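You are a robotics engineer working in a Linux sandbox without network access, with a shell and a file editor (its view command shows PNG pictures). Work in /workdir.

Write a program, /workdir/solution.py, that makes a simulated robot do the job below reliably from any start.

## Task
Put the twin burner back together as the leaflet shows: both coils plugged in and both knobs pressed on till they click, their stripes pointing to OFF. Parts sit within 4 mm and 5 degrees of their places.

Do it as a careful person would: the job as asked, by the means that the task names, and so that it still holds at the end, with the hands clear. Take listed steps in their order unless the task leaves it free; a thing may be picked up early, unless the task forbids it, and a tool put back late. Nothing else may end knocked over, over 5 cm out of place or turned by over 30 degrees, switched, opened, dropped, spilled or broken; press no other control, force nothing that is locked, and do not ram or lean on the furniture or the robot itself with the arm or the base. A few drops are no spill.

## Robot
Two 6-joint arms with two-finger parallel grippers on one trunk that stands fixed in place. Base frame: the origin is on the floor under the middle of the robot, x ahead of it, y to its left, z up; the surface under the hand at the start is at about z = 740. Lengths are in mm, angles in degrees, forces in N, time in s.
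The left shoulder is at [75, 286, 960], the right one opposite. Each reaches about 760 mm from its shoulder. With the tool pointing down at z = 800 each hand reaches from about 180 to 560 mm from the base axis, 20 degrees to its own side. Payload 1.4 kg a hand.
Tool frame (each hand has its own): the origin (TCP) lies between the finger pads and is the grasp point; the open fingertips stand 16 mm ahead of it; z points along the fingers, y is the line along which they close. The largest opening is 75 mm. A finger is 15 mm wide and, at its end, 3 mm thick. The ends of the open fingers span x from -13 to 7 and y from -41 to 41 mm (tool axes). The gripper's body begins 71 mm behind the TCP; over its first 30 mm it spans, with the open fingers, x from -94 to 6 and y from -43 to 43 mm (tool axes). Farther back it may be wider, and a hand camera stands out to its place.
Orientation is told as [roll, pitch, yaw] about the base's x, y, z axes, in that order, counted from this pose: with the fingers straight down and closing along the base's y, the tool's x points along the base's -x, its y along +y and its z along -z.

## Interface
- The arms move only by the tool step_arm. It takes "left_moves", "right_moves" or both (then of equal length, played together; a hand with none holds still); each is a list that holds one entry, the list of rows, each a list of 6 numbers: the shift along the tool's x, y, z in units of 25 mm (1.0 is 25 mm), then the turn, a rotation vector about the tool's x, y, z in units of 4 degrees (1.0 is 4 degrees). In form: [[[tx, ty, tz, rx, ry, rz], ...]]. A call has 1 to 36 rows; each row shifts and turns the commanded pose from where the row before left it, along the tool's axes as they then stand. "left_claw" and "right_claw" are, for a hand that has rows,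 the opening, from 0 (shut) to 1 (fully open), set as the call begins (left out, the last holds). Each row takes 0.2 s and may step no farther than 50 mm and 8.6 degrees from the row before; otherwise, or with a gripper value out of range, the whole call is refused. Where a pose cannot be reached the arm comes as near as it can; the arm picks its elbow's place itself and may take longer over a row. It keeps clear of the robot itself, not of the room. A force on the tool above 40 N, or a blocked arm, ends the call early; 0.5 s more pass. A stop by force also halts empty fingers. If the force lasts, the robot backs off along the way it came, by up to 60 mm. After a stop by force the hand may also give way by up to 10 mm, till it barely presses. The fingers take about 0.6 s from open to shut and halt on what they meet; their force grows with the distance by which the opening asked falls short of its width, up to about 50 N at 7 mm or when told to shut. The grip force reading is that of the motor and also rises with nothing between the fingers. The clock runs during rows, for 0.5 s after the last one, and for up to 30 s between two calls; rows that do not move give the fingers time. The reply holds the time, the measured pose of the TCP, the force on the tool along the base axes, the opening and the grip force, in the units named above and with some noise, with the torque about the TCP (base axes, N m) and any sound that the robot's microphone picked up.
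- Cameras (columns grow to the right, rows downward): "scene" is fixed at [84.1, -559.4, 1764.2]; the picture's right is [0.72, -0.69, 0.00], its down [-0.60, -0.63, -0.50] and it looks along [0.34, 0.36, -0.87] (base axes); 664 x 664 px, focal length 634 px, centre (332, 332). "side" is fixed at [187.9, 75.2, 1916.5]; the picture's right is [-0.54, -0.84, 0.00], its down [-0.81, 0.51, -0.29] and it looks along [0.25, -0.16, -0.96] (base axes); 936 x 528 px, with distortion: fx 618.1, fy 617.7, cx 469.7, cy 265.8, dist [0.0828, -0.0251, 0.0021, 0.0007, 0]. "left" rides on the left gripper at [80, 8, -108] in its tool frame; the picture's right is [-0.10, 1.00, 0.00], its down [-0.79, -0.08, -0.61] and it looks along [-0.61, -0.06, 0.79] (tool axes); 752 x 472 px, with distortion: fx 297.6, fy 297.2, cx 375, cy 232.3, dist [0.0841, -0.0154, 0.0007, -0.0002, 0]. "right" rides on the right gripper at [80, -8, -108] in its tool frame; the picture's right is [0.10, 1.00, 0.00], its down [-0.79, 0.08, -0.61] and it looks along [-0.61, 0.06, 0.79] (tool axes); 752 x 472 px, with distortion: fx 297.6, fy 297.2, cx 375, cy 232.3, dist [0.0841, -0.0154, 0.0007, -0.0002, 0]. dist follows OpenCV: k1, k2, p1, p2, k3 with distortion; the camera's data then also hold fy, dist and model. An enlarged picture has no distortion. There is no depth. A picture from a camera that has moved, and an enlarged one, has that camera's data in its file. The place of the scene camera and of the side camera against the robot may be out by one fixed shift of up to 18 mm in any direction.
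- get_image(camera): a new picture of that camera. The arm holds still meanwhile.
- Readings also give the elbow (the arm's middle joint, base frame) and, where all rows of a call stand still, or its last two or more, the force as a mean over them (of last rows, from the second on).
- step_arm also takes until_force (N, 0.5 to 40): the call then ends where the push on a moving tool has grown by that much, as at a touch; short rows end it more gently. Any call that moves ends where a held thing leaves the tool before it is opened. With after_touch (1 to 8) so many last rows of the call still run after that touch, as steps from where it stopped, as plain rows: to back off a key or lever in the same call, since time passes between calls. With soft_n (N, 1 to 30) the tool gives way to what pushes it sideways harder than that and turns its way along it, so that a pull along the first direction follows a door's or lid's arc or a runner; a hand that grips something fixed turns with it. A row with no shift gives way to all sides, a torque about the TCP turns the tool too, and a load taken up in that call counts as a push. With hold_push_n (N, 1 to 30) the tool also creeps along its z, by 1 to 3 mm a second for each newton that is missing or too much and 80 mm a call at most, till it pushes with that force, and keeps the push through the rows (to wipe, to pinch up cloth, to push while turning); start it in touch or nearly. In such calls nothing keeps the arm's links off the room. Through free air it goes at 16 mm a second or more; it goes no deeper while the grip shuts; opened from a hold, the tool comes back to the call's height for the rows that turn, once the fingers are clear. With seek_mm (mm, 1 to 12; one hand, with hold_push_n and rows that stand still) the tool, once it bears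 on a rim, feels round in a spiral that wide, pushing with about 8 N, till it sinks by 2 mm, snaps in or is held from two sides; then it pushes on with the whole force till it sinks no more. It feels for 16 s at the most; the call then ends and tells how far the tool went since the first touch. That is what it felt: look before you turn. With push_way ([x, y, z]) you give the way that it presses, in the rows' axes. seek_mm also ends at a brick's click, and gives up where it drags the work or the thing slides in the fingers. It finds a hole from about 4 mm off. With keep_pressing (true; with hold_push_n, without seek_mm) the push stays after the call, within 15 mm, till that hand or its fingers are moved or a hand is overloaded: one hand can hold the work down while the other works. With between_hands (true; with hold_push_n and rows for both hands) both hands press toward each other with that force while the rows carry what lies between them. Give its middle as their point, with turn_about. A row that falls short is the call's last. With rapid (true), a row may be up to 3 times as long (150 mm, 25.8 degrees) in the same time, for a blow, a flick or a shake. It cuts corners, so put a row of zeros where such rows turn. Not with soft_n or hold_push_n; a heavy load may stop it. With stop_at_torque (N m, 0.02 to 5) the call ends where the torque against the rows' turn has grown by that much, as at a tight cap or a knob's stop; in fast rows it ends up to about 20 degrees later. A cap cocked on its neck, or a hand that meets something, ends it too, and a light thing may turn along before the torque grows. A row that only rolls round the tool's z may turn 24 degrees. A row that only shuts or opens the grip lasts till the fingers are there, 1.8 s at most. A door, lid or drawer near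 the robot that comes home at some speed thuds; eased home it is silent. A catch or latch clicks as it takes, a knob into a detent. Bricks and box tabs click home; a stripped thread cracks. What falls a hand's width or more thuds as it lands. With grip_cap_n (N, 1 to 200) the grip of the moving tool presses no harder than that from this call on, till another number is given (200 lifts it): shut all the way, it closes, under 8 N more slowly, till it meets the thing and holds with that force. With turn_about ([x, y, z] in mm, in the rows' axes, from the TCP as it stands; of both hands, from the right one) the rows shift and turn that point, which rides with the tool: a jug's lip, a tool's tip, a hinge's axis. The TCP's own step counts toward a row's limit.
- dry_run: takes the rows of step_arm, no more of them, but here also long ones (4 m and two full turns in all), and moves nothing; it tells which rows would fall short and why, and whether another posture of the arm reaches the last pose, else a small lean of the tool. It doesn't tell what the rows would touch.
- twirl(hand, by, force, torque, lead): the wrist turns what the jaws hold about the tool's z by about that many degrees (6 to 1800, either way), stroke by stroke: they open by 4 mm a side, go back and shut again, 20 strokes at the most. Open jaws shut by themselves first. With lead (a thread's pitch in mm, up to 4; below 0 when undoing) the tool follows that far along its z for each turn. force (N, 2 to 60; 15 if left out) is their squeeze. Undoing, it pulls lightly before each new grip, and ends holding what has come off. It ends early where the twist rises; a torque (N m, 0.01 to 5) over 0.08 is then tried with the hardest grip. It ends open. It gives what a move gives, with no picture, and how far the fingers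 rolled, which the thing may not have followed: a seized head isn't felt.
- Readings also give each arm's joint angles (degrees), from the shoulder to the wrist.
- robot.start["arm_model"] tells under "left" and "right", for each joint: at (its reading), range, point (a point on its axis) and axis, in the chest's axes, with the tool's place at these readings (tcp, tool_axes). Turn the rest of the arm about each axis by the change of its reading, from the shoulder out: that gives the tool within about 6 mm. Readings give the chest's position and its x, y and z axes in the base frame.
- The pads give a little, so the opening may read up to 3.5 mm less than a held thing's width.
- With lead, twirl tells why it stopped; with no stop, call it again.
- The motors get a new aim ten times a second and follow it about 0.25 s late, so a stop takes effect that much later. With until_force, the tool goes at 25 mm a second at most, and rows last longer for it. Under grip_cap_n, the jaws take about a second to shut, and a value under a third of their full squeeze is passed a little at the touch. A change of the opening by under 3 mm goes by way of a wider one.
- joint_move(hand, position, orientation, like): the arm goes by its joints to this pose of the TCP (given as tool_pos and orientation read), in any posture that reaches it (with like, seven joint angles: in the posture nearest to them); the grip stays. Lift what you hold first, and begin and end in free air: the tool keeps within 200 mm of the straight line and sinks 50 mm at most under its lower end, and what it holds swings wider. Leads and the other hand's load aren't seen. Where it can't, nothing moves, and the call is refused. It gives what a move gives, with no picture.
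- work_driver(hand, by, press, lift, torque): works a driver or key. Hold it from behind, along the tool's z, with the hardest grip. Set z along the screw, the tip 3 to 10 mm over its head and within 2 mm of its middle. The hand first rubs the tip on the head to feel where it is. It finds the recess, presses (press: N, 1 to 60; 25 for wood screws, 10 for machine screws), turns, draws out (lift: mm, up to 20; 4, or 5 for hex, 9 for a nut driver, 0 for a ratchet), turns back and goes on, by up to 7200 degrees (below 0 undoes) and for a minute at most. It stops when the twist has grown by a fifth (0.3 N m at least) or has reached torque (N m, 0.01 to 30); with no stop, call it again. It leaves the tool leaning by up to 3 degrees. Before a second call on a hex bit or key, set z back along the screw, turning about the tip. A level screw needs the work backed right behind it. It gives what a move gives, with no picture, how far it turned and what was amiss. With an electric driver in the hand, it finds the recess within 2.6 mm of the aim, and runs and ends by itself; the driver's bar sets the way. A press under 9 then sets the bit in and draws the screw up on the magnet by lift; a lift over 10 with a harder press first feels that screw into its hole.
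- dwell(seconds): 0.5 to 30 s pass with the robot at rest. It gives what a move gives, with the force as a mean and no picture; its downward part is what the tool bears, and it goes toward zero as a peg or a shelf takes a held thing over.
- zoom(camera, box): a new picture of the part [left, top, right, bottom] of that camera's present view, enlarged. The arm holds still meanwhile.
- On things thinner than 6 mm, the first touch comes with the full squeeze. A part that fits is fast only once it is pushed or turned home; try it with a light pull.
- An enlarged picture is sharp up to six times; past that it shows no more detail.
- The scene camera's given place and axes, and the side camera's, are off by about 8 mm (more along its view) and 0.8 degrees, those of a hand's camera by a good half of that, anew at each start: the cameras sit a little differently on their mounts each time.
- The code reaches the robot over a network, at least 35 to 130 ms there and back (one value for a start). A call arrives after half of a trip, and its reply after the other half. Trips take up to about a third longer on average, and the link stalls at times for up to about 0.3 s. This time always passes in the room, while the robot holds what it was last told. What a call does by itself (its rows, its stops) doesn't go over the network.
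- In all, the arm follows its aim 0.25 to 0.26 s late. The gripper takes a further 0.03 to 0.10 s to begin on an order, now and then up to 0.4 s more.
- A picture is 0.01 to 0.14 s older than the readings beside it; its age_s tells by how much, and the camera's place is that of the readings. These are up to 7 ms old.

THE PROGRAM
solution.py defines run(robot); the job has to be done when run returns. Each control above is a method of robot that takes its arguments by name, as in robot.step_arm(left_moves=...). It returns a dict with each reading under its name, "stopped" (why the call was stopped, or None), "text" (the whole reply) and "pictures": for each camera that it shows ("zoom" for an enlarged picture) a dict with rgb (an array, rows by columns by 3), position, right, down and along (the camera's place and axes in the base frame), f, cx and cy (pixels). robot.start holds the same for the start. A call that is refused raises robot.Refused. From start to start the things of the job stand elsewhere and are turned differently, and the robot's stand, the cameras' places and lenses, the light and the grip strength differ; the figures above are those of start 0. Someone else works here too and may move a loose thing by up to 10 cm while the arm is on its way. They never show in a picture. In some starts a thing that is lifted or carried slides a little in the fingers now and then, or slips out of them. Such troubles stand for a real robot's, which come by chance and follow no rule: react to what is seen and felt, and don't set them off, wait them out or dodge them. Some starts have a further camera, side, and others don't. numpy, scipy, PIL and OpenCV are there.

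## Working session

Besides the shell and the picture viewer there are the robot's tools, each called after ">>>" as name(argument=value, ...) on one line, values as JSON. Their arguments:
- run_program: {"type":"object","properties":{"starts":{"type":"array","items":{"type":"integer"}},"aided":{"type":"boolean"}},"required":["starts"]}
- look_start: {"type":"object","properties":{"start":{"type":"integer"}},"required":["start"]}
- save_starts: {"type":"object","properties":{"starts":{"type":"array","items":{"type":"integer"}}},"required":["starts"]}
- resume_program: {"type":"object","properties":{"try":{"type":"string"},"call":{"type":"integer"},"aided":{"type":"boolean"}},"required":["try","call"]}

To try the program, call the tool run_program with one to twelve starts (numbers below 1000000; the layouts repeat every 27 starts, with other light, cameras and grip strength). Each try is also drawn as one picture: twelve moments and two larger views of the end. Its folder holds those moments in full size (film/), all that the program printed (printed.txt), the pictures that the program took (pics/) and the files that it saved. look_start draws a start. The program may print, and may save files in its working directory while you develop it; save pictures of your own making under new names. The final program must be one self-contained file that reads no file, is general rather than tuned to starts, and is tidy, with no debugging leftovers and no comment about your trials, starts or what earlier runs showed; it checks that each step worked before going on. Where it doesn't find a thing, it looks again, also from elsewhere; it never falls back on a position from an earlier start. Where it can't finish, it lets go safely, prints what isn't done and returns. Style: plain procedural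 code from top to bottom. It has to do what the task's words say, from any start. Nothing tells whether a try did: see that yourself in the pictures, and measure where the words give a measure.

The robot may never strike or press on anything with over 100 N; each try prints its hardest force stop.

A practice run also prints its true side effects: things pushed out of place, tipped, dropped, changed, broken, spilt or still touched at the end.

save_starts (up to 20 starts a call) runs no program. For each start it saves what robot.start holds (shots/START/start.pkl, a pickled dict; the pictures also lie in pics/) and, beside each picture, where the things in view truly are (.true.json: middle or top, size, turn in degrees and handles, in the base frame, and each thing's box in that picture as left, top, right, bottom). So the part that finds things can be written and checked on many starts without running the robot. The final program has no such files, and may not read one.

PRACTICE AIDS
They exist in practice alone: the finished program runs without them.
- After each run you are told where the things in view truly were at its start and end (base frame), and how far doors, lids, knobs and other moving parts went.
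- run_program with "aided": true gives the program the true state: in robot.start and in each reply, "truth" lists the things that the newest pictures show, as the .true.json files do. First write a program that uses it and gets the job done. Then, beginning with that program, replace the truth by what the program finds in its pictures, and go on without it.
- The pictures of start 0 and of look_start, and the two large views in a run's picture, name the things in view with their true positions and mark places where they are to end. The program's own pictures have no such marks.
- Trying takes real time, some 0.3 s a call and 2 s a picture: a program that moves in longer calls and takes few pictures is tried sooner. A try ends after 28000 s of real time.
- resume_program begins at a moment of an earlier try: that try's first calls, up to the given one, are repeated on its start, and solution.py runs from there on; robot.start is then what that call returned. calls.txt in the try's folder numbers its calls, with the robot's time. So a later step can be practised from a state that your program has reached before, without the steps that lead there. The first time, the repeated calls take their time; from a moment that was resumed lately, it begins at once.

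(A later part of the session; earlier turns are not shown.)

View /workdir/runs/002_start0/pics/001_zoom.png

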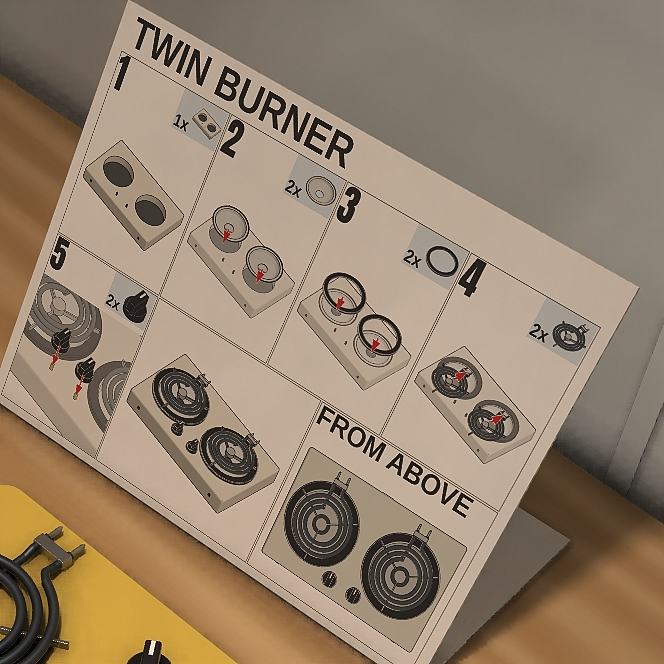

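View /workdir/runs/002_start0/pics/003_zoom.png

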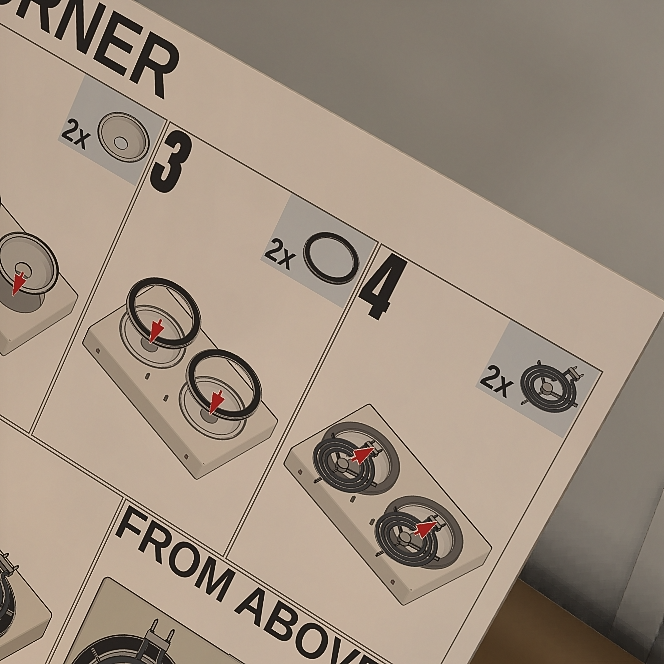

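View /workdir/runs/002_start0/pics/004_zoom.png

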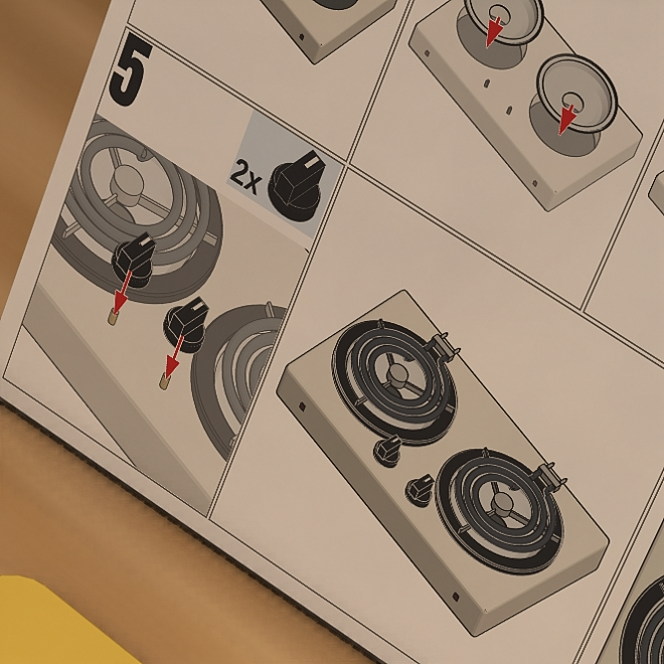

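View /workdir/runs/002_start0/pics/005_zoom.png

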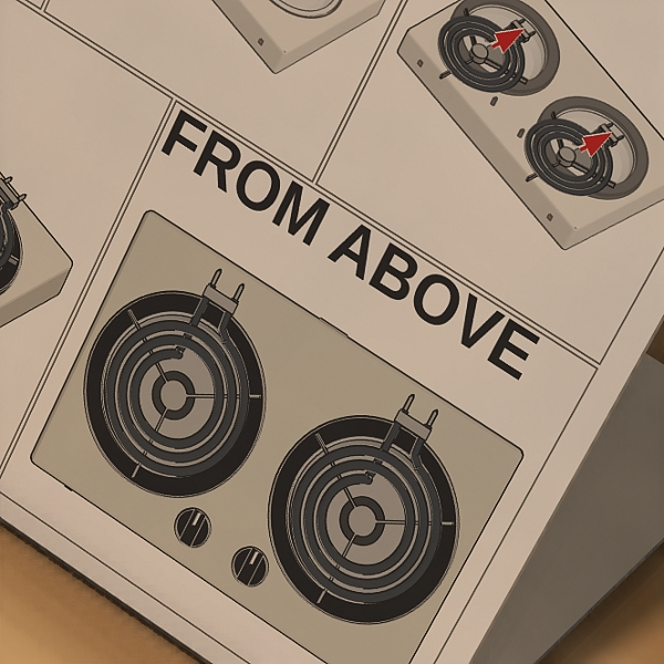

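View /workdir/runs/002_start0/pics/007_zoom.png

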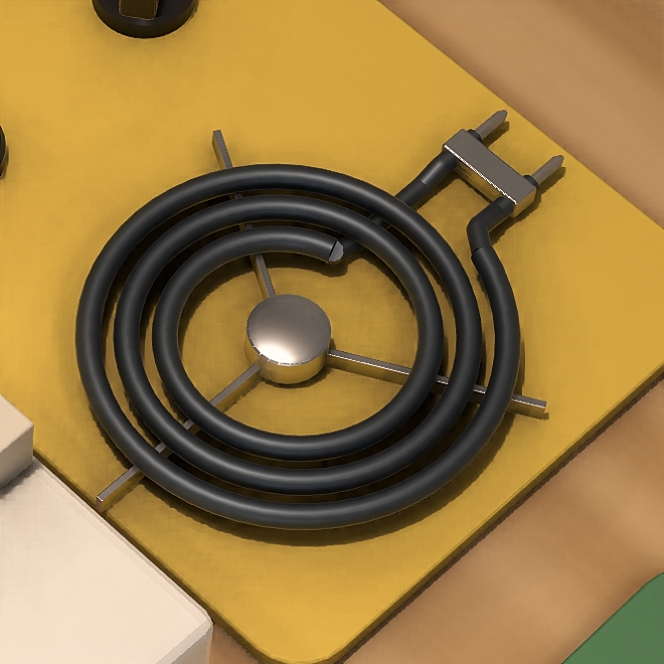

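View /workdir/runs/002_start0/pics/008_zoom.png

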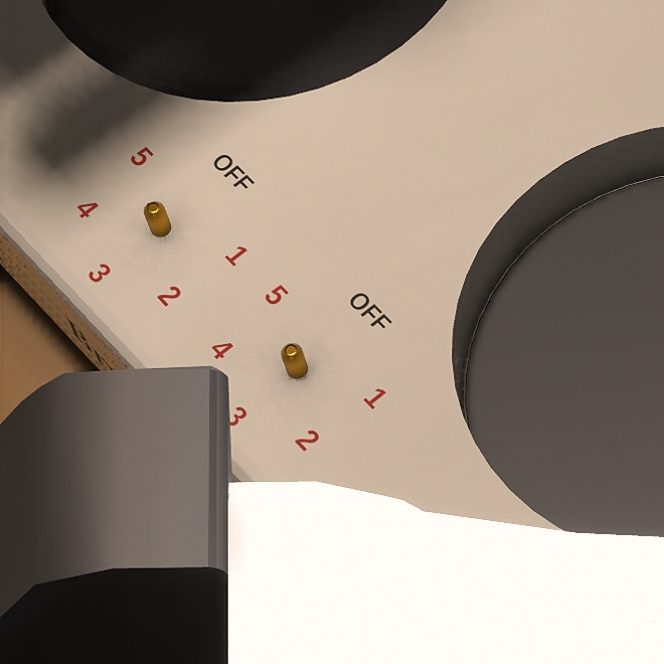

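View /workdir/runs/002_start0/pics/009_zoom.png

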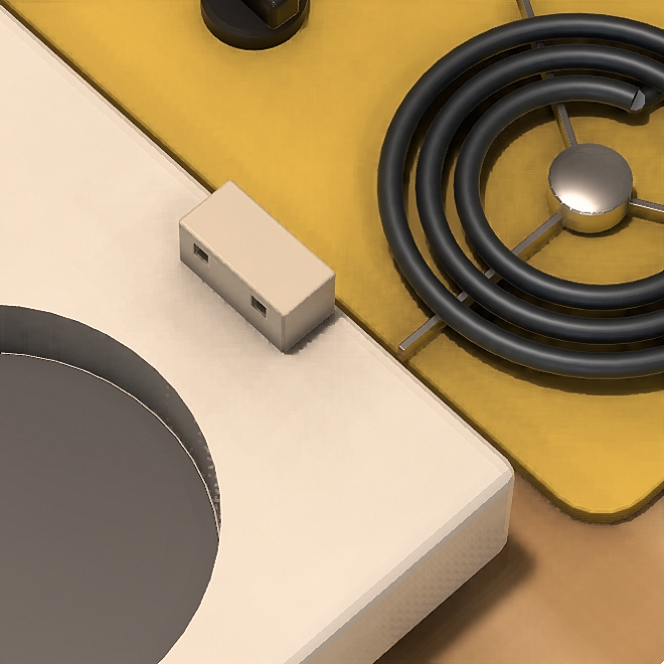

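View /workdir/runs/002_start0/film.png

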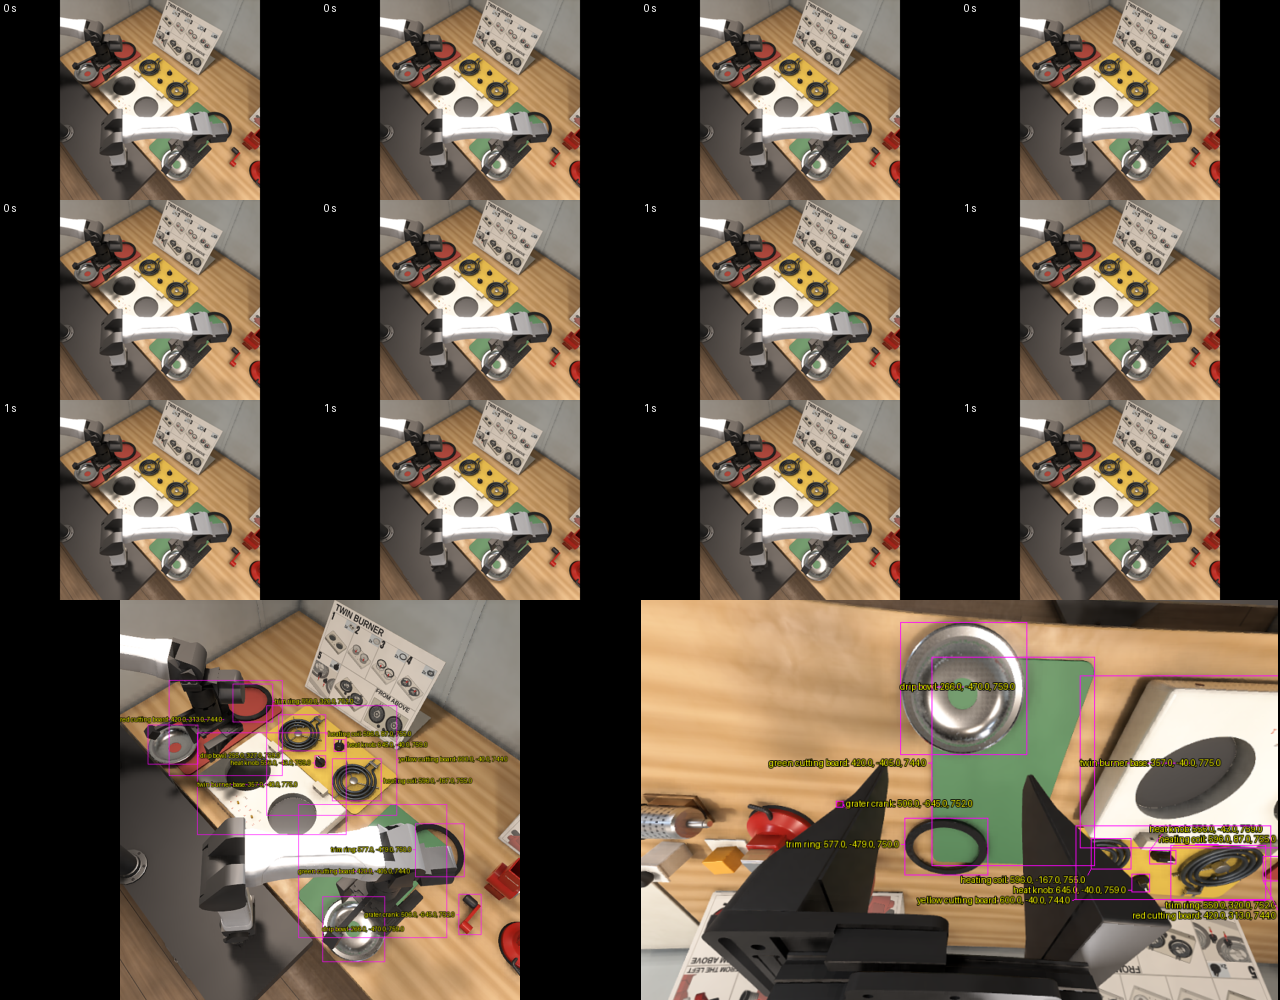

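```bash
cd /workdir; cat > /tmp/a.py <<'EOF'
import pickle, json, glob, numpy as np, cv2
ims=[]
for s in range(20):
    d=pickle.load(open(f'shots/{s}/start.pkl','rb'))
    print('==',s, list(d['pictures']), d['left_tool_pos'], d['right_tool_pos'], d['chest position'], 'scene', d['pictures']['scene']['position'], d['pictures']['scene']['f'], d['pictures']['scene']['rgb'].shape, d['pictures']['left']['f'],d['pictures']['left']['rgb'].shape)
    T={}
    for f in glob.glob(f'shots/{s}/pics/*.true.json'):
        t=json.load(open(f))
        if s==0 and 'scene' in f: print(t)
        for o in (t if isinstance(t,list) else t['things']):
            T[(o['name'],tuple(o['centre']))]=o
    for k,o in sorted(T.items()):
        if any(w in k[0] for w in ('burner','bowl','ring','coil','knob','board')):
            print('   ',o['name'],o['centre'],o['size'],o['yaw'],o['tilt'])
    ims.append(cv2.resize(d['pictures']['scene']['rgb'],(400,400)))
for k in range(2):
    g=np.vstack([np.hstack(ims[10*k+5*i:10*k+5*i+5]) for i in range(2)])
    cv2.imwrite(f'/tmp/g{k}.png',g[...,::-1])
EOF
python3 /tmp/a.py
```

```text
== 0 ['scene', 'right', 'left', 'side'] [261.1, 72.1, 981.6] [244.7, -481.9, 1007.1] [0.0, 0.0, 960.1] scene [  84.1 -559.4 1764.2] 633.7 (664, 664, 3) 297.6 (472, 752, 3)
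{'time_s': 0.0, 'things': [{'name': 'twin burner base', 'centre': [357.0, -40.0, 775.0], 'size': [390.0, 244.0, 70.0], 'yaw': -90.0, 'tilt': 0, 'foot_top_z': [740.0, 810.0], 'box': [128, 220, 375, 389]}, {'name': 'drip bowl', 'centre': [255.0, 327.0, 759.0], 'size': [156.0, 156.0, 23.0], 'yaw': 157.0, 'tilt': 0, 'foot_top_z': [748.0, 771.0], 'box': [46, 207, 129, 272]}, {'name': 'trim ring', 'centre': [550.0, 320.0, 752.0], 'size': [172.0, 172.0, 8.0], 'yaw': -114.0, 'tilt': 0, 'foot_top_z': [748.0, 756.0], 'box': [187, 139, 253, 202]}, {'name': 'drip bowl', 'centre': [266.0, -470.0, 759.0], 'size': [156.0, 156.0, 23.0], 'yaw': -107.0, 'tilt': 0, 'foot_top_z': [748.0, 771.0], 'box': [336, 492, 439, 600]}, {'name': 'trim ring', 'centre': [577.0, -479.0, 750.0], 'size': [172.0, 172.0, 8.0], 'yaw': 78.0, 'tilt': 4, 'foot_top_z': [737.0, 763.0], 'box': [490, 371, 571, 459]}, {'name': 'heating coil', 'centre': [596.0, 87.0, 755.0], 'size': [141.0, 15.0, 194.0], 'yaw': -90.0, 'tilt': 90, 'foot_top_z': [748.0, 763.0], 'box': [263, 190, 341, 250]}, {'name': 'heat knob', 'centre': [556.0, -43.0, 759.0], 'size': [34.0, 34.0, 22.0], 'yaw': -2.0, 'tilt': 0, 'foot_top_z': [748.0, 770.0], 'box': [323, 258, 341, 278]}, {'name': 'heating coil', 'centre': [596.0, -167.0, 755.0], 'size': [141.0, 15.0, 194.0], 'yaw': -90.0, 'tilt': 90, 'foot_top_z': [748.0, 763.0], 'box': [352, 263, 433, 333]}, {'name': 'heat knob', 'centre': [645.0, -40.0, 759.0], 'size': [34.0, 34.0, 22.0], 'yaw': -55.0, 'tilt': 0, 'foot_top_z': [748.0, 770.0], 'box': [355, 231, 373, 251]}, {'name': 'green cutting board', 'centre': [420.0, -405.0, 744.0], 'size': [206.0, 396.0, 8.0], 'yaw': -89.0, 'tilt': 0, 'foot_top_z': [740.0, 748.0], 'box': [296, 339, 542, 560]}, {'name': 'red cutting board', 'centre': [420.0, 313.0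, 744.0], 'size': [206.0, 396.0, 8.0], 'yaw': -90.0, 'tilt': 0, 'foot_top_z': [740.0, 748.0], 'box': [81, 133, 269, 291]}, {'name': 'grater crank', 'centre': [506.0, -645.0, 752.0], 'size': [24.0, 86.0, 60.0], 'yaw': 162.0, 'tilt': 90, 'foot_top_z': [740.0, 764.0], 'box': [562, 488, 599, 555]}, {'name': 'yellow cutting board', 'centre': [600.0, -40.0, 744.0], 'size': [416.0, 196.0, 8.0], 'yaw': -90.0, 'tilt': 0, 'foot_top_z': [740.0, 748.0], 'box': [243, 175, 459, 357]}]}
    drip bowl [255.0, 327.0, 759.0] [156.0, 156.0, 23.0] 157.0 0
    drip bowl [266.0, -470.0, 759.0] [156.0, 156.0, 23.0] -107.0 0
    green cutting board [420.0, -405.0, 744.0] [206.0, 396.0, 8.0] -89.0 0
    heat knob [556.0, -43.0, 759.0] [34.0, 34.0, 22.0] -2.0 0
    heat knob [645.0, -40.0, 759.0] [34.0, 34.0, 22.0] -55.0 0
    heating coil [596.0, -167.0, 755.0] [141.0, 15.0, 194.0] -90.0 90
    heating coil [596.0, 87.0, 755.0] [141.0, 15.0, 194.0] -90.0 90
    red cutting board [420.0, 313.0, 744.0] [206.0, 396.0, 8.0] -90.0 0
    trim ring [550.0, 320.0, 752.0] [172.0, 172.0, 8.0] -114.0 0
    trim ring [577.0, -479.0, 750.0] [172.0, 172.0, 8.0] 78.0 4
    twin burner base [357.0, -40.0, 775.0] [390.0, 244.0, 70.0] -90.0 0
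    yellow cutting board [600.0, -40.0, 744.0] [416.0, 196.0, 8.0] -90.0 0
== 1 ['scene', 'right', 'left', 'side'] [272.8, 40.2, 982.9] [325.8, -224.1, 980.2] [-0.2, -0.0, 960.2] scene [ -660.1 -1154.8  1795.1] 912.2 (664, 664, 3) 297.6 (472, 752, 3)
    drip bowl [319.0, -479.0, 759.0] [156.0, 156.0, 23.0] 59.0 0
    drip bowl [337.0, 263.0, 759.0] [156.0, 156.0, 23.0] -13.0 0
    green cutting board [478.0, -454.0, 744.0] [206.0, 396.0, 8.0] -95.0 0
    heat knob [490.0, -432.0, 759.0] [34.0, 34.0, 22.0] -58.0 0
    heat knob [728.0, -72.0, 759.0] [34.0, 34.0, 22.0] 110.0 0
    heating coil [646.0, -217.0, 755.0] [141.0, 15.0, 194.0] -90.0 90
    heating coil [646.0, 37.0, 755.0] [141.0, 15.0, 194.0] -90.0 90
    red cutting board [470.0, 273.0, 744.0] [206.0, 396.0, 8.0] -88.0 0
    trim ring [567.0, 333.0, 752.0] [172.0, 172.0, 8.0] 78.0 0
    trim ring [650.0, -504.0, 751.0] [172.0, 172.0, 8.0] 8.0 4
    twin burner base [364.0, -96.0, 775.0] [390.0, 244.0, 70.0] -92.0 0
    yellow cutting board [650.0, -90.0, 744.0] [416.0, 196.0, 8.0] -90.0 0
== 2 ['scene', 'right', 'left', 'side'] [295.4, 155.4, 1025.8] [299.4, -144.6, 980.5] [-0.0, -0.2, 960.2] scene [  906.7 -1061.3  1689.1] 856.9 (664, 664, 3) 297.6 (472, 752, 3)
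    drip bowl [250.0, 419.0, 759.0] [156.0, 156.0, 23.0] 158.0 0
    drip bowl [271.0, -387.0, 759.0] [156.0, 156.0, 23.0] -113.0 0
    green cutting board [425.0, -344.0, 744.0] [206.0, 396.0, 8.0] -95.0 0
    heat knob [565.0, 29.0, 759.0] [34.0, 34.0, 22.0] 41.0 0
    heat knob [671.0, 34.0, 759.0] [34.0, 34.0, 22.0] -5.0 0
    heating coil [596.0, -117.0, 755.0] [141.0, 15.0, 194.0] -90.0 90
    heating coil [596.0, 137.0, 755.0] [141.0, 15.0, 194.0] -90.0 90
    red cutting board [399.0, 349.0, 744.0] [206.0, 396.0, 8.0] -90.0 0
    trim ring [501.0, 447.0, 752.0] [172.0, 172.0, 8.0] 155.0 0
    trim ring [555.0, -429.0, 751.0] [172.0, 172.0, 8.0] -110.0 5
    twin burner base [357.0, 10.0, 775.0] [390.0, 244.0, 70.0] -90.0 0
    yellow cutting board [600.0, 10.0, 744.0] [416.0, 196.0, 8.0] -90.0 0
== 3 ['scene', 'right', 'left', 'side'] [245.3, 115.0, 1032.7] [277.6, -433.0, 997.3] [0.2, 0.1, 960.1] scene [ 881.2 -706.7 1448.4] 573.5 (664, 664, 3) 297.6 (472, 752, 3)
    drip bowl [256.0, -358.0, 759.0] [156.0, 156.0, 23.0] -87.0 0
    drip bowl [281.0, 498.0, 759.0] [156.0, 156.0, 23.0] 118.0 0
    green cutting board [408.0, -281.0, 744.0] [206.0, 396.0, 8.0] -92.0 0
    heat knob [545.0, 74.0, 759.0] [34.0, 34.0, 22.0] 0.0 0
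    heat knob [598.0, 45.0, 759.0] [34.0, 34.0, 22.0] 132.0 0
    heating coil [596.0, -67.0, 755.0] [141.0, 15.0, 194.0] -90.0 90
    heating coil [596.0, 187.0, 755.0] [141.0, 15.0, 194.0] -90.0 90
    trim ring [520.0, -270.0, 752.0] [172.0, 172.0, 8.0] 6.0 0
    trim ring [595.0, 414.0, 752.0] [172.0, 172.0, 8.0] 73.0 0
    twin burner base [357.0, 60.0, 775.0] [390.0, 244.0, 70.0] -90.0 0
== 4 ['scene', 'right', 'left', 'side'] [294.8, 165.6, 979.6] [311.4, -137.8, 984.7] [-0.1, -0.0, 960.0] scene [ 672.6 -657.1 1658.9] 569.6 (664, 664, 3) 297.6 (472, 752, 3)
    drip bowl [272.0, 490.0, 759.0] [156.0, 156.0, 23.0] 90.0 0
    drip bowl [322.0, -316.0, 759.0] [156.0, 156.0, 23.0] -95.0 0
    green cutting board [416.0, -295.0, 744.0] [206.0, 396.0, 8.0] -94.0 0
    heat knob [538.0, 58.0, 759.0] [34.0, 34.0, 22.0] 145.0 0
    heat knob [671.0, -205.0, 751.0] [34.0, 34.0, 22.0] -77.0 0
    heating coil [596.0, -67.0, 755.0] [141.0, 15.0, 194.0] -90.0 90
    heating coil [596.0, 187.0, 755.0] [141.0, 15.0, 194.0] -90.0 90
    red cutting board [414.0, 413.0, 744.0] [206.0, 396.0, 8.0] -90.0 0
    trim ring [528.0, 485.0, 752.0] [172.0, 172.0, 8.0] -13.0 0
    trim ring [536.0, -381.0, 752.0] [172.0, 172.0, 8.0] -30.0 4
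    twin burner base [357.0, 60.0, 775.0] [390.0, 244.0, 70.0] -90.0 0
    yellow cutting board [600.0, 60.0, 744.0] [416.0, 196.0, 8.0] -90.0 0
== 5 ['scene', 'right', 'left', 'side'] [341.8, 202.4, 979.6] [261.7, -78.9, 1004.9] [-0.1, 0.0, 959.8] scene [ 224.5 -554.5 1746.2] 678.5 (664, 664, 3) 297.6 (472, 752, 3)
    drip bowl [282.0, 432.0, 759.0] [156.0, 156.0, 23.0] 51.0 0
    drip bowl [293.0, -271.0, 759.0] [156.0, 156.0, 23.0] -122.0 0
    green cutting board [428.0, -275.0, 744.0] [206.0, 396.0, 8.0] -92.0 0
    heat knob [560.0, 69.0, 759.0] [34.0, 34.0, 22.0] 66.0 0
    heat knob [667.0, 74.0, 759.0] [34.0, 34.0, 22.0] 13.0 0
    heating coil [596.0, -67.0, 755.0] [141.0, 15.0, 194.0] -90.0 90
    heating coil [596.0, 187.0, 755.0] [141.0, 15.0, 194.0] -90.0 90
    red cutting board [423.0, 387.0, 744.0] [206.0, 396.0, 8.0] -90.0 0
    trim ring [556.0, -360.0, 751.0] [172.0, 172.0, 8.0] 142.0 4
    trim ring [602.0, 383.0, 752.0] [172.0, 172.0, 8.0] -180.0 0
    twin burner base [357.0, 60.0, 775.0] [390.0, 244.0, 70.0] -90.0 0
    yellow cutting board [600.0, 60.0, 744.0] [416.0, 196.0, 8.0] -90.0 0
== 6 ['scene', 'right', 'left', 'side'] [259.3, 93.8, 1013.8] [295.8, -152.6, 1028.3] [0.1, -0.0, 960.1] scene [   98.3 -1203.2  1608.5] 912.2 (664, 664, 3) 297.6 (472, 752, 3)
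    drip bowl [244.0, 379.0, 759.0] [156.0, 156.0, 23.0] -9.0 0
    drip bowl [261.0, -406.0, 759.0] [156.0, 156.0, 23.0] -95.0 0
    green cutting board [365.0, -416.0, 744.0] [206.0, 396.0, 8.0] -95.0 0
    heat knob [491.0, -52.0, 759.0] [34.0, 34.0, 22.0] -4.0 0
    heat knob [546.0, -47.0, 759.0] [34.0, 34.0, 22.0] 106.0 0
    heating coil [546.0, -167.0, 755.0] [141.0, 15.0, 194.0] -90.0 90
    heating coil [546.0, 87.0, 755.0] [141.0, 15.0, 194.0] -90.0 90
    red cutting board [384.0, 297.0, 744.0] [206.0, 396.0, 8.0] -94.0 0
    trim ring [464.0, -462.0, 752.0] [172.0, 172.0, 8.0] -110.0 0
    trim ring [521.0, 355.0, 752.0] [172.0, 172.0, 8.0] 18.0 3
    twin burner base [307.0, -40.0, 775.0] [390.0, 244.0, 70.0] -90.0 0
    yellow cutting board [550.0, -40.0, 744.0] [416.0, 196.0, 8.0] -90.0 0
== 7 ['scene', 'right', 'left', 'side'] [269.7, 58.1, 981.3] [311.1, -245.4, 1029.4] [0.0, 0.2, 960.2] scene [ -146.6 -1043.7  1696.4] 814.3 (664, 664, 3) 297.6 (472, 752, 3)
    drip bowl [319.0, -464.0, 759.0] [156.0, 156.0, 23.0] 24.0 0
    drip bowl [345.0, 281.0, 759.0] [156.0, 156.0, 23.0] 84.0 0
    green cutting board [402.0, -442.0, 744.0] [206.0, 396.0, 8.0] -92.0 0
    heat knob [528.0, -76.0, 759.0] [34.0, 34.0, 22.0] -34.0 0
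    heat knob [593.0, -104.0, 759.0] [34.0, 34.0, 22.0] -115.0 0
    heating coil [596.0, -217.0, 755.0] [141.0, 15.0, 194.0] -90.0 90
    heating coil [596.0, 37.0, 755.0] [141.0, 15.0, 194.0] -90.0 90
    red cutting board [420.0, 243.0, 744.0] [206.0, 396.0, 8.0] -89.0 0
    trim ring [547.0, 330.0, 751.0] [172.0, 172.0, 8.0] -7.0 4
    trim ring [592.0, -474.0, 751.0] [172.0, 172.0, 8.0] 115.0 5
    twin burner base [357.0, -90.0, 775.0] [390.0, 244.0, 70.0] -90.0 0
    yellow cutting board [600.0, -90.0, 744.0] [416.0, 196.0, 8.0] -90.0 0
== 8 ['scene', 'right', 'left', 'side'] [255.5, 89.1, 1009.4] [307.1, -145.8, 985.1] [0.0, 0.1, 960.2] scene [ 691.1 -782.8 2057.8] 745.6 (664, 664, 3) 297.6 (472, 752, 3)
    drip bowl [286.0, 370.0, 759.0] [156.0, 156.0, 23.0] -59.0 0
    drip bowl [293.0, -417.0, 759.0] [156.0, 156.0, 23.0] -21.0 0
    green cutting board [432.0, -368.0, 744.0] [206.0, 396.0, 8.0] -90.0 0
    heat knob [574.0, -59.0, 759.0] [34.0, 34.0, 22.0] -150.0 0
    heat knob [677.0, -30.0, 759.0] [34.0, 34.0, 22.0] 87.0 0
    heating coil [596.0, -167.0, 755.0] [141.0, 15.0, 194.0] -90.0 90
    heating coil [596.0, 87.0, 755.0] [141.0, 15.0, 194.0] -90.0 90
    red cutting board [408.0, 316.0, 744.0] [206.0, 396.0, 8.0] -90.0 0
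    trim ring [533.0, 389.0, 752.0] [172.0, 172.0, 8.0] -35.0 4
    trim ring [590.0, -433.0, 750.0] [172.0, 172.0, 8.0] -73.0 4
    twin burner base [357.0, -40.0, 775.0] [390.0, 244.0, 70.0] -90.0 0
    yellow cutting board [600.0, -40.0, 744.0] [416.0, 196.0, 8.0] -90.0 0
== 9 ['scene', 'right', 'left', 'side'] [293.6, 155.5, 978.3] [295.8, -152.5, 1026.7] [-0.1, -0.0, 960.2] scene [ 194.9 -818.9 1467.6] 769.9 (664, 664, 3) 297.6 (472, 752, 3)
    drip bowl [300.0, 347.0, 759.0] [156.0, 156.0, 23.0] -66.0 0
    drip bowl [302.0, -396.0, 759.0] [156.0, 156.0, 23.0] 68.0 0
    green cutting board [412.0, -351.0, 744.0] [206.0, 396.0, 8.0] -97.0 0
    heat knob [603.0, 22.0, 759.0] [34.0, 34.0, 22.0] -153.0 0
    heat knob [688.0, 7.0, 759.0] [34.0, 34.0, 22.0] -93.0 0
    heating coil [596.0, -117.0, 755.0] [141.0, 15.0, 194.0] -90.0 90
    heating coil [596.0, 137.0, 755.0] [141.0, 15.0, 194.0] -90.0 90
    red cutting board [427.0, 356.0, 744.0] [206.0, 396.0, 8.0] -91.0 0
    trim ring [519.0, -429.0, 752.0] [172.0, 172.0, 8.0] -175.0 0
    trim ring [543.0, 369.0, 752.0] [172.0, 172.0, 8.0] -56.0 0
    twin burner base [357.0, 10.0, 775.0] [390.0, 244.0, 70.0] -90.0 0
    yellow cutting board [600.0, 10.0, 744.0] [416.0, 196.0, 8.0] -90.0 0
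== 10 ['scene', 'right', 'left', 'side'] [258.0, 465.5, 977.7] [266.5, -456.3, 978.0] [0.0, -0.1, 960.1] scene [ 397.7 -812.8 1495.3] 691.3 (664, 664, 3) 297.6 (472, 752, 3)
    drip bowl [273.0, 420.0, 759.0] [156.0, 156.0, 23.0] 102.0 0
    drip bowl [278.0, -325.0, 759.0] [156.0, 156.0, 23.0] -149.0 0
    green cutting board [410.0, -313.0, 744.0] [206.0, 396.0, 8.0] -93.0 0
    heat knob [602.0, 76.0, 759.0] [34.0, 34.0, 22.0] -71.0 0
    heat knob [620.0, -234.0, 757.0] [34.0, 34.0, 22.0] 170.0 23
    heating coil [596.0, -67.0, 755.0] [141.0, 15.0, 194.0] -90.0 90
    heating coil [596.0, 187.0, 755.0] [141.0, 15.0, 194.0] -90.0 90
    red cutting board [403.0, 405.0, 744.0] [206.0, 396.0, 8.0] -92.0 0
    trim ring [509.0, 495.0, 752.0] [172.0, 172.0, 8.0] -98.0 0
    trim ring [563.0, -370.0, 751.0] [172.0, 172.0, 8.0] 72.0 5
    twin burner base [357.0, 60.0, 775.0] [390.0, 244.0, 70.0] -90.0 0
== 11 ['scene', 'right', 'left', 'side'] [258.2, 467.5, 978.1] [267.8, -74.8, 1007.6] [-0.1, -0.0, 960.0] scene [ 820.9 -697.8 1475.7] 742.3 (664, 664, 3) 297.6 (472, 752, 3)
    drip bowl [211.0, 469.0, 759.0] [156.0, 156.0, 23.0] 88.0 0
    drip bowl [231.0, -376.0, 759.0] [156.0, 156.0, 23.0] -126.0 0
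    green cutting board [363.0, -293.0, 744.0] [206.0, 396.0, 8.0] -89.0 0
    heat knob [595.0, 60.0, 759.0] [34.0, 34.0, 22.0] -55.0 0
    heat knob [603.0, -223.0, 751.0] [34.0, 34.0, 22.0] 11.0 0
    heating coil [546.0, -67.0, 755.0] [141.0, 15.0, 194.0] -90.0 90
    heating coil [546.0, 187.0, 755.0] [141.0, 15.0, 194.0] -90.0 90
    red cutting board [375.0, 399.0, 744.0] [206.0, 396.0, 8.0] -91.0 0
    trim ring [456.0, -291.0, 752.0] [172.0, 172.0, 8.0] -89.0 0
    trim ring [494.0, 429.0, 752.0] [172.0, 172.0, 8.0] -70.0 0
    twin burner base [307.0, 60.0, 775.0] [390.0, 244.0, 70.0] -90.0 0
    yellow cutting board [550.0, 60.0, 744.0] [416.0, 196.0, 8.0] -90.0 0
== 12 ['scene', 'right', 'left', 'side'] [330.2, 223.8, 979.8] [312.0, -122.1, 980.0] [-0.1, 0.0, 960.1] scene [ 313.4 -820.4 1450.4] 707.0 (664, 664, 3) 297.6 (472, 752, 3)
    drip bowl [258.0, -282.0, 759.0] [156.0, 156.0, 23.0] 57.0 0
    drip bowl [270.0, 488.0, 759.0] [156.0, 156.0, 23.0] -134.0 0
    green cutting board [420.0, -283.0, 744.0] [206.0, 396.0, 8.0] -91.0 0
    heat knob [560.0, 66.0, 759.0] [34.0, 34.0, 22.0] 21.0 0
    heat knob [667.0, 46.0, 759.0] [34.0, 34.0, 22.0] 102.0 0
    heating coil [596.0, -67.0, 755.0] [141.0, 15.0, 194.0] -90.0 90
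    heating coil [596.0, 187.0, 755.0] [141.0, 15.0, 194.0] -90.0 90
    red cutting board [423.0, 414.0, 744.0] [206.0, 396.0, 8.0] -83.0 0
    trim ring [467.0, -369.0, 752.0] [172.0, 172.0, 8.0] -179.0 0
    trim ring [516.0, 425.0, 752.0] [172.0, 172.0, 8.0] -83.0 0
    twin burner base [357.0, 60.0, 775.0] [390.0, 244.0, 70.0] -90.0 0
    yellow cutting board [600.0, 60.0, 744.0] [416.0, 196.0, 8.0] -90.0 0
== 13 ['scene', 'right', 'left', 'side'] [256.4, 102.7, 1003.8] [340.6, -199.0, 979.4] [-0.1, -0.0, 960.0] scene [  829.5 -1068.   1753.4] 848.0 (664, 664, 3) 297.6 (472, 752, 3)
    drip bowl [308.0, 402.0, 759.0] [156.0, 156.0, 23.0] 172.0 0
    drip bowl [309.0, -444.0, 759.0] [156.0, 156.0, 23.0] -74.0 0
    green cutting board [433.0, -402.0, 744.0] [206.0, 396.0, 8.0] -95.0 0
    heat knob [519.0, -40.0, 759.0] [34.0, 34.0, 22.0] -28.0 0
    heat knob [594.0, -66.0, 759.0] [34.0, 34.0, 22.0] 4.0 0
    heating coil [596.0, -167.0, 755.0] [141.0, 15.0, 194.0] -90.0 90
    heating coil [596.0, 87.0, 755.0] [141.0, 15.0, 194.0] -90.0 90
    red cutting board [435.0, 311.0, 744.0] [206.0, 396.0, 8.0] -90.0 0
    trim ring [578.0, 382.0, 751.0] [172.0, 172.0, 8.0] -68.0 4
    trim ring [587.0, -466.0, 751.0] [172.0, 172.0, 8.0] 85.0 5
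    twin burner base [357.0, -40.0, 775.0] [390.0, 244.0, 70.0] -90.0 0
    yellow cutting board [600.0, -40.0, 744.0] [416.0, 196.0, 8.0] -90.0 0
== 14 ['scene', 'right', 'left', 'side'] [271.9, 444.9, 976.5] [249.3, -109.0, 1030.9] [-0.2, 0.0, 960.0] scene [-159.1 -933.7 1792.1] 786.4 (664, 664, 3) 297.6 (472, 752, 3)
    drip bowl [277.0, -450.0, 759.0] [156.0, 156.0, 23.0] -59.0 0
    drip bowl [304.0, 378.0, 759.0] [156.0, 156.0, 23.0] 151.0 0
    green cutting board [428.0, -386.0, 744.0] [206.0, 396.0, 8.0] -94.0 0
    heat knob [562.0, -16.0, 759.0] [34.0, 34.0, 22.0] -6.0 0
    heat knob [678.0, -50.0, 759.0] [34.0, 34.0, 22.0] -99.0 0
    heating coil [596.0, -167.0, 755.0] [141.0, 15.0, 194.0] -90.0 90
    heating coil [596.0, 87.0, 755.0] [141.0, 15.0, 194.0] -90.0 90
    red cutting board [430.0, 285.0, 744.0] [206.0, 396.0, 8.0] -90.0 0
    trim ring [582.0, 327.0, 752.0] [172.0, 172.0, 8.0] 122.0 3
    trim ring [598.0, -416.0, 752.0] [172.0, 172.0, 8.0] -131.0 0
    twin burner base [357.0, -40.0, 775.0] [390.0, 244.0, 70.0] -90.0 0
== 15 ['scene', 'right', 'left', 'side'] [252.9, 95.7, 1014.8] [309.8, -138.3, 985.6] [-0.1, -0.0, 960.1] scene [ 800.4 -880.4 1903.3] 804.4 (664, 664, 3) 297.6 (472, 752, 3)
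    drip bowl [299.0, 307.0, 759.0] [156.0, 156.0, 23.0] 171.0 0
    drip bowl [311.0, -397.0, 759.0] [156.0, 156.0, 23.0] 107.0 0
    green cutting board [407.0, -370.0, 744.0] [206.0, 396.0, 8.0] -91.0 0
    heat knob [573.0, -25.0, 759.0] [34.0, 34.0, 22.0] 60.0 0
    heat knob [672.0, -30.0, 759.0] [34.0, 34.0, 22.0] -117.0 0
    heating coil [596.0, -167.0, 755.0] [141.0, 15.0, 194.0] -90.0 90
    heating coil [596.0, 87.0, 755.0] [141.0, 15.0, 194.0] -90.0 90
    red cutting board [436.0, 300.0, 744.0] [206.0, 396.0, 8.0] -89.0 0
    trim ring [514.0, -444.0, 752.0] [172.0, 172.0, 8.0] -5.0 0
    trim ring [587.0, 378.0, 750.0] [172.0, 172.0, 8.0] -121.0 4
    twin burner base [357.0, -40.0, 775.0] [390.0, 244.0, 70.0] -90.0 0
    yellow cutting board [600.0, -40.0, 744.0] [416.0, 196.0, 8.0] -90.0 0
== 16 ['scene', 'right', 'left', 'side'] [259.8, 464.1, 1016.3] [298.3, -146.4, 979.8] [0.0, 0.0, 959.8] scene [ 196.3  554.2 1746. ] 629.9 (664, 664, 3) 297.6 (472, 752, 3)
    drip bowl [266.0, -275.0, 759.0] [156.0, 156.0, 23.0] 81.0 0
    drip bowl [312.0, 356.0, 759.0] [156.0, 156.0, 23.0] 1.0 0
    green cutting board [402.0, -293.0, 744.0] [206.0, 396.0, 8.0] -89.0 0
    heat knob [404.0, -202.0, 759.0] [34.0, 34.0, 22.0] -179.0 0
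    heat knob [668.0, 46.0, 759.0] [34.0, 34.0, 22.0] 151.0 0
    heating coil [596.0, -67.0, 755.0] [141.0, 15.0, 194.0] -90.0 90
    heating coil [596.0, 187.0, 755.0] [141.0, 15.0, 194.0] -90.0 90
    red cutting board [430.0, 385.0, 744.0] [206.0, 396.0, 8.0] -90.0 0
    trim ring [516.0, -374.0, 752.0] [172.0, 172.0, 8.0] -161.0 0
    trim ring [583.0, 431.0, 752.0] [172.0, 172.0, 8.0] 103.0 3
    twin burner base [357.0, 60.0, 775.0] [390.0, 244.0, 70.0] -90.0 0
    yellow cutting board [600.0, 60.0, 744.0] [416.0, 196.0, 8.0] -90.0 0
== 17 ['scene', 'right', 'left', 'side'] [309.7, 125.1, 979.9] [296.8, -152.5, 979.9] [-0.0, -0.0, 960.0] scene [ 252.5 -810.1 1460.7] 657.7 (664, 664, 3) 297.6 (472, 752, 3)
    drip bowl [285.0, 379.0, 759.0] [156.0, 156.0, 23.0] 3.0 0
    drip bowl [288.0, -361.0, 759.0] [156.0, 156.0, 23.0] 117.0 0
    green cutting board [431.0, -370.0, 744.0] [206.0, 396.0, 8.0] -89.0 0
    heat knob [542.0, -51.0, 759.0] [34.0, 34.0, 22.0] 96.0 0
    heat knob [659.0, -63.0, 759.0] [34.0, 34.0, 22.0] 79.0 0
    heating coil [596.0, -167.0, 755.0] [141.0, 15.0, 194.0] -90.0 90
    heating coil [596.0, 87.0, 755.0] [141.0, 15.0, 194.0] -90.0 90
    red cutting board [427.0, 300.0, 744.0] [206.0, 396.0, 8.0] -88.0 0
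    trim ring [521.0, 396.0, 752.0] [172.0, 172.0, 8.0] 36.0 0
    trim ring [597.0, -365.0, 752.0] [172.0, 172.0, 8.0] -80.0 0
    twin burner base [357.0, -40.0, 775.0] [390.0, 244.0, 70.0] -90.0 0
    yellow cutting board [600.0, -40.0, 744.0] [416.0, 196.0, 8.0] -90.0 0
== 18 ['scene', 'right', 'left', 'side'] [268.2, 62.4, 981.5] [301.6, -254.9, 979.4] [-0.2, 0.0, 960.0] scene [ 727.5 -748.3 1569.9] 643.8 (664, 664, 3) 297.6 (472, 752, 3)
    drip bowl [265.0, -528.0, 759.0] [156.0, 156.0, 23.0] 25.0 0
    drip bowl [270.0, 223.0, 759.0] [156.0, 156.0, 23.0] -171.0 0
    green cutting board [363.0, -461.0, 744.0] [206.0, 396.0, 8.0] -84.0 0
    heat knob [525.0, -90.0, 759.0] [34.0, 34.0, 22.0] -125.0 0
    heat knob [589.0, -109.0, 759.0] [34.0, 34.0, 22.0] 110.0 0
    heating coil [546.0, -217.0, 755.0] [141.0, 15.0, 194.0] -90.0 90
    heating coil [546.0, 37.0, 755.0] [141.0, 15.0, 194.0] -90.0 90
    red cutting board [381.0, 256.0, 744.0] [206.0, 396.0, 8.0] -87.0 0
    trim ring [498.0, -480.0, 752.0] [172.0, 172.0, 8.0] -3.0 0
    trim ring [519.0, 263.0, 752.0] [172.0, 172.0, 8.0] -178.0 0
    twin burner base [307.0, -90.0, 775.0] [390.0, 244.0, 70.0] -90.0 0
    yellow cutting board [550.0, -90.0, 744.0] [416.0, 196.0, 8.0] -90.0 0
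== 19 ['scene', 'right', 'left', 'side'] [297.6, 149.2, 979.1] [290.9, -161.6, 979.3] [-0.0, -0.1, 960.0] scene [ 635.5 -707.5 1638.5] 616.8 (664, 664, 3) 297.6 (472, 752, 3)
    drip bowl [318.0, -425.0, 759.0] [156.0, 156.0, 23.0] 162.0 0
    drip bowl [366.0, 384.0, 759.0] [156.0, 156.0, 23.0] 178.0 0
    green cutting board [435.0, -374.0, 744.0] [206.0, 396.0, 8.0] -88.0 0
    heat knob [409.0, 196.0, 759.0] [34.0, 34.0, 22.0] -18.0 0
    heat knob [586.0, -62.0, 759.0] [34.0, 34.0, 22.0] 69.0 0
    heating coil [596.0, -167.0, 755.0] [141.0, 15.0, 194.0] -90.0 90
    heating coil [596.0, 87.0, 755.0] [141.0, 15.0, 194.0] -90.0 90
    red cutting board [430.0, 285.0, 744.0] [206.0, 396.0, 8.0] -90.0 0
    trim ring [566.0, -399.0, 752.0] [172.0, 172.0, 8.0] -23.0 0
    trim ring [569.0, 315.0, 752.0] [172.0, 172.0, 8.0] 83.0 0
    twin burner base [357.0, -40.0, 775.0] [390.0, 244.0, 70.0] -90.0 0
    yellow cutting board [600.0, -40.0, 744.0] [416.0, 196.0, 8.0] -90.0 0
```

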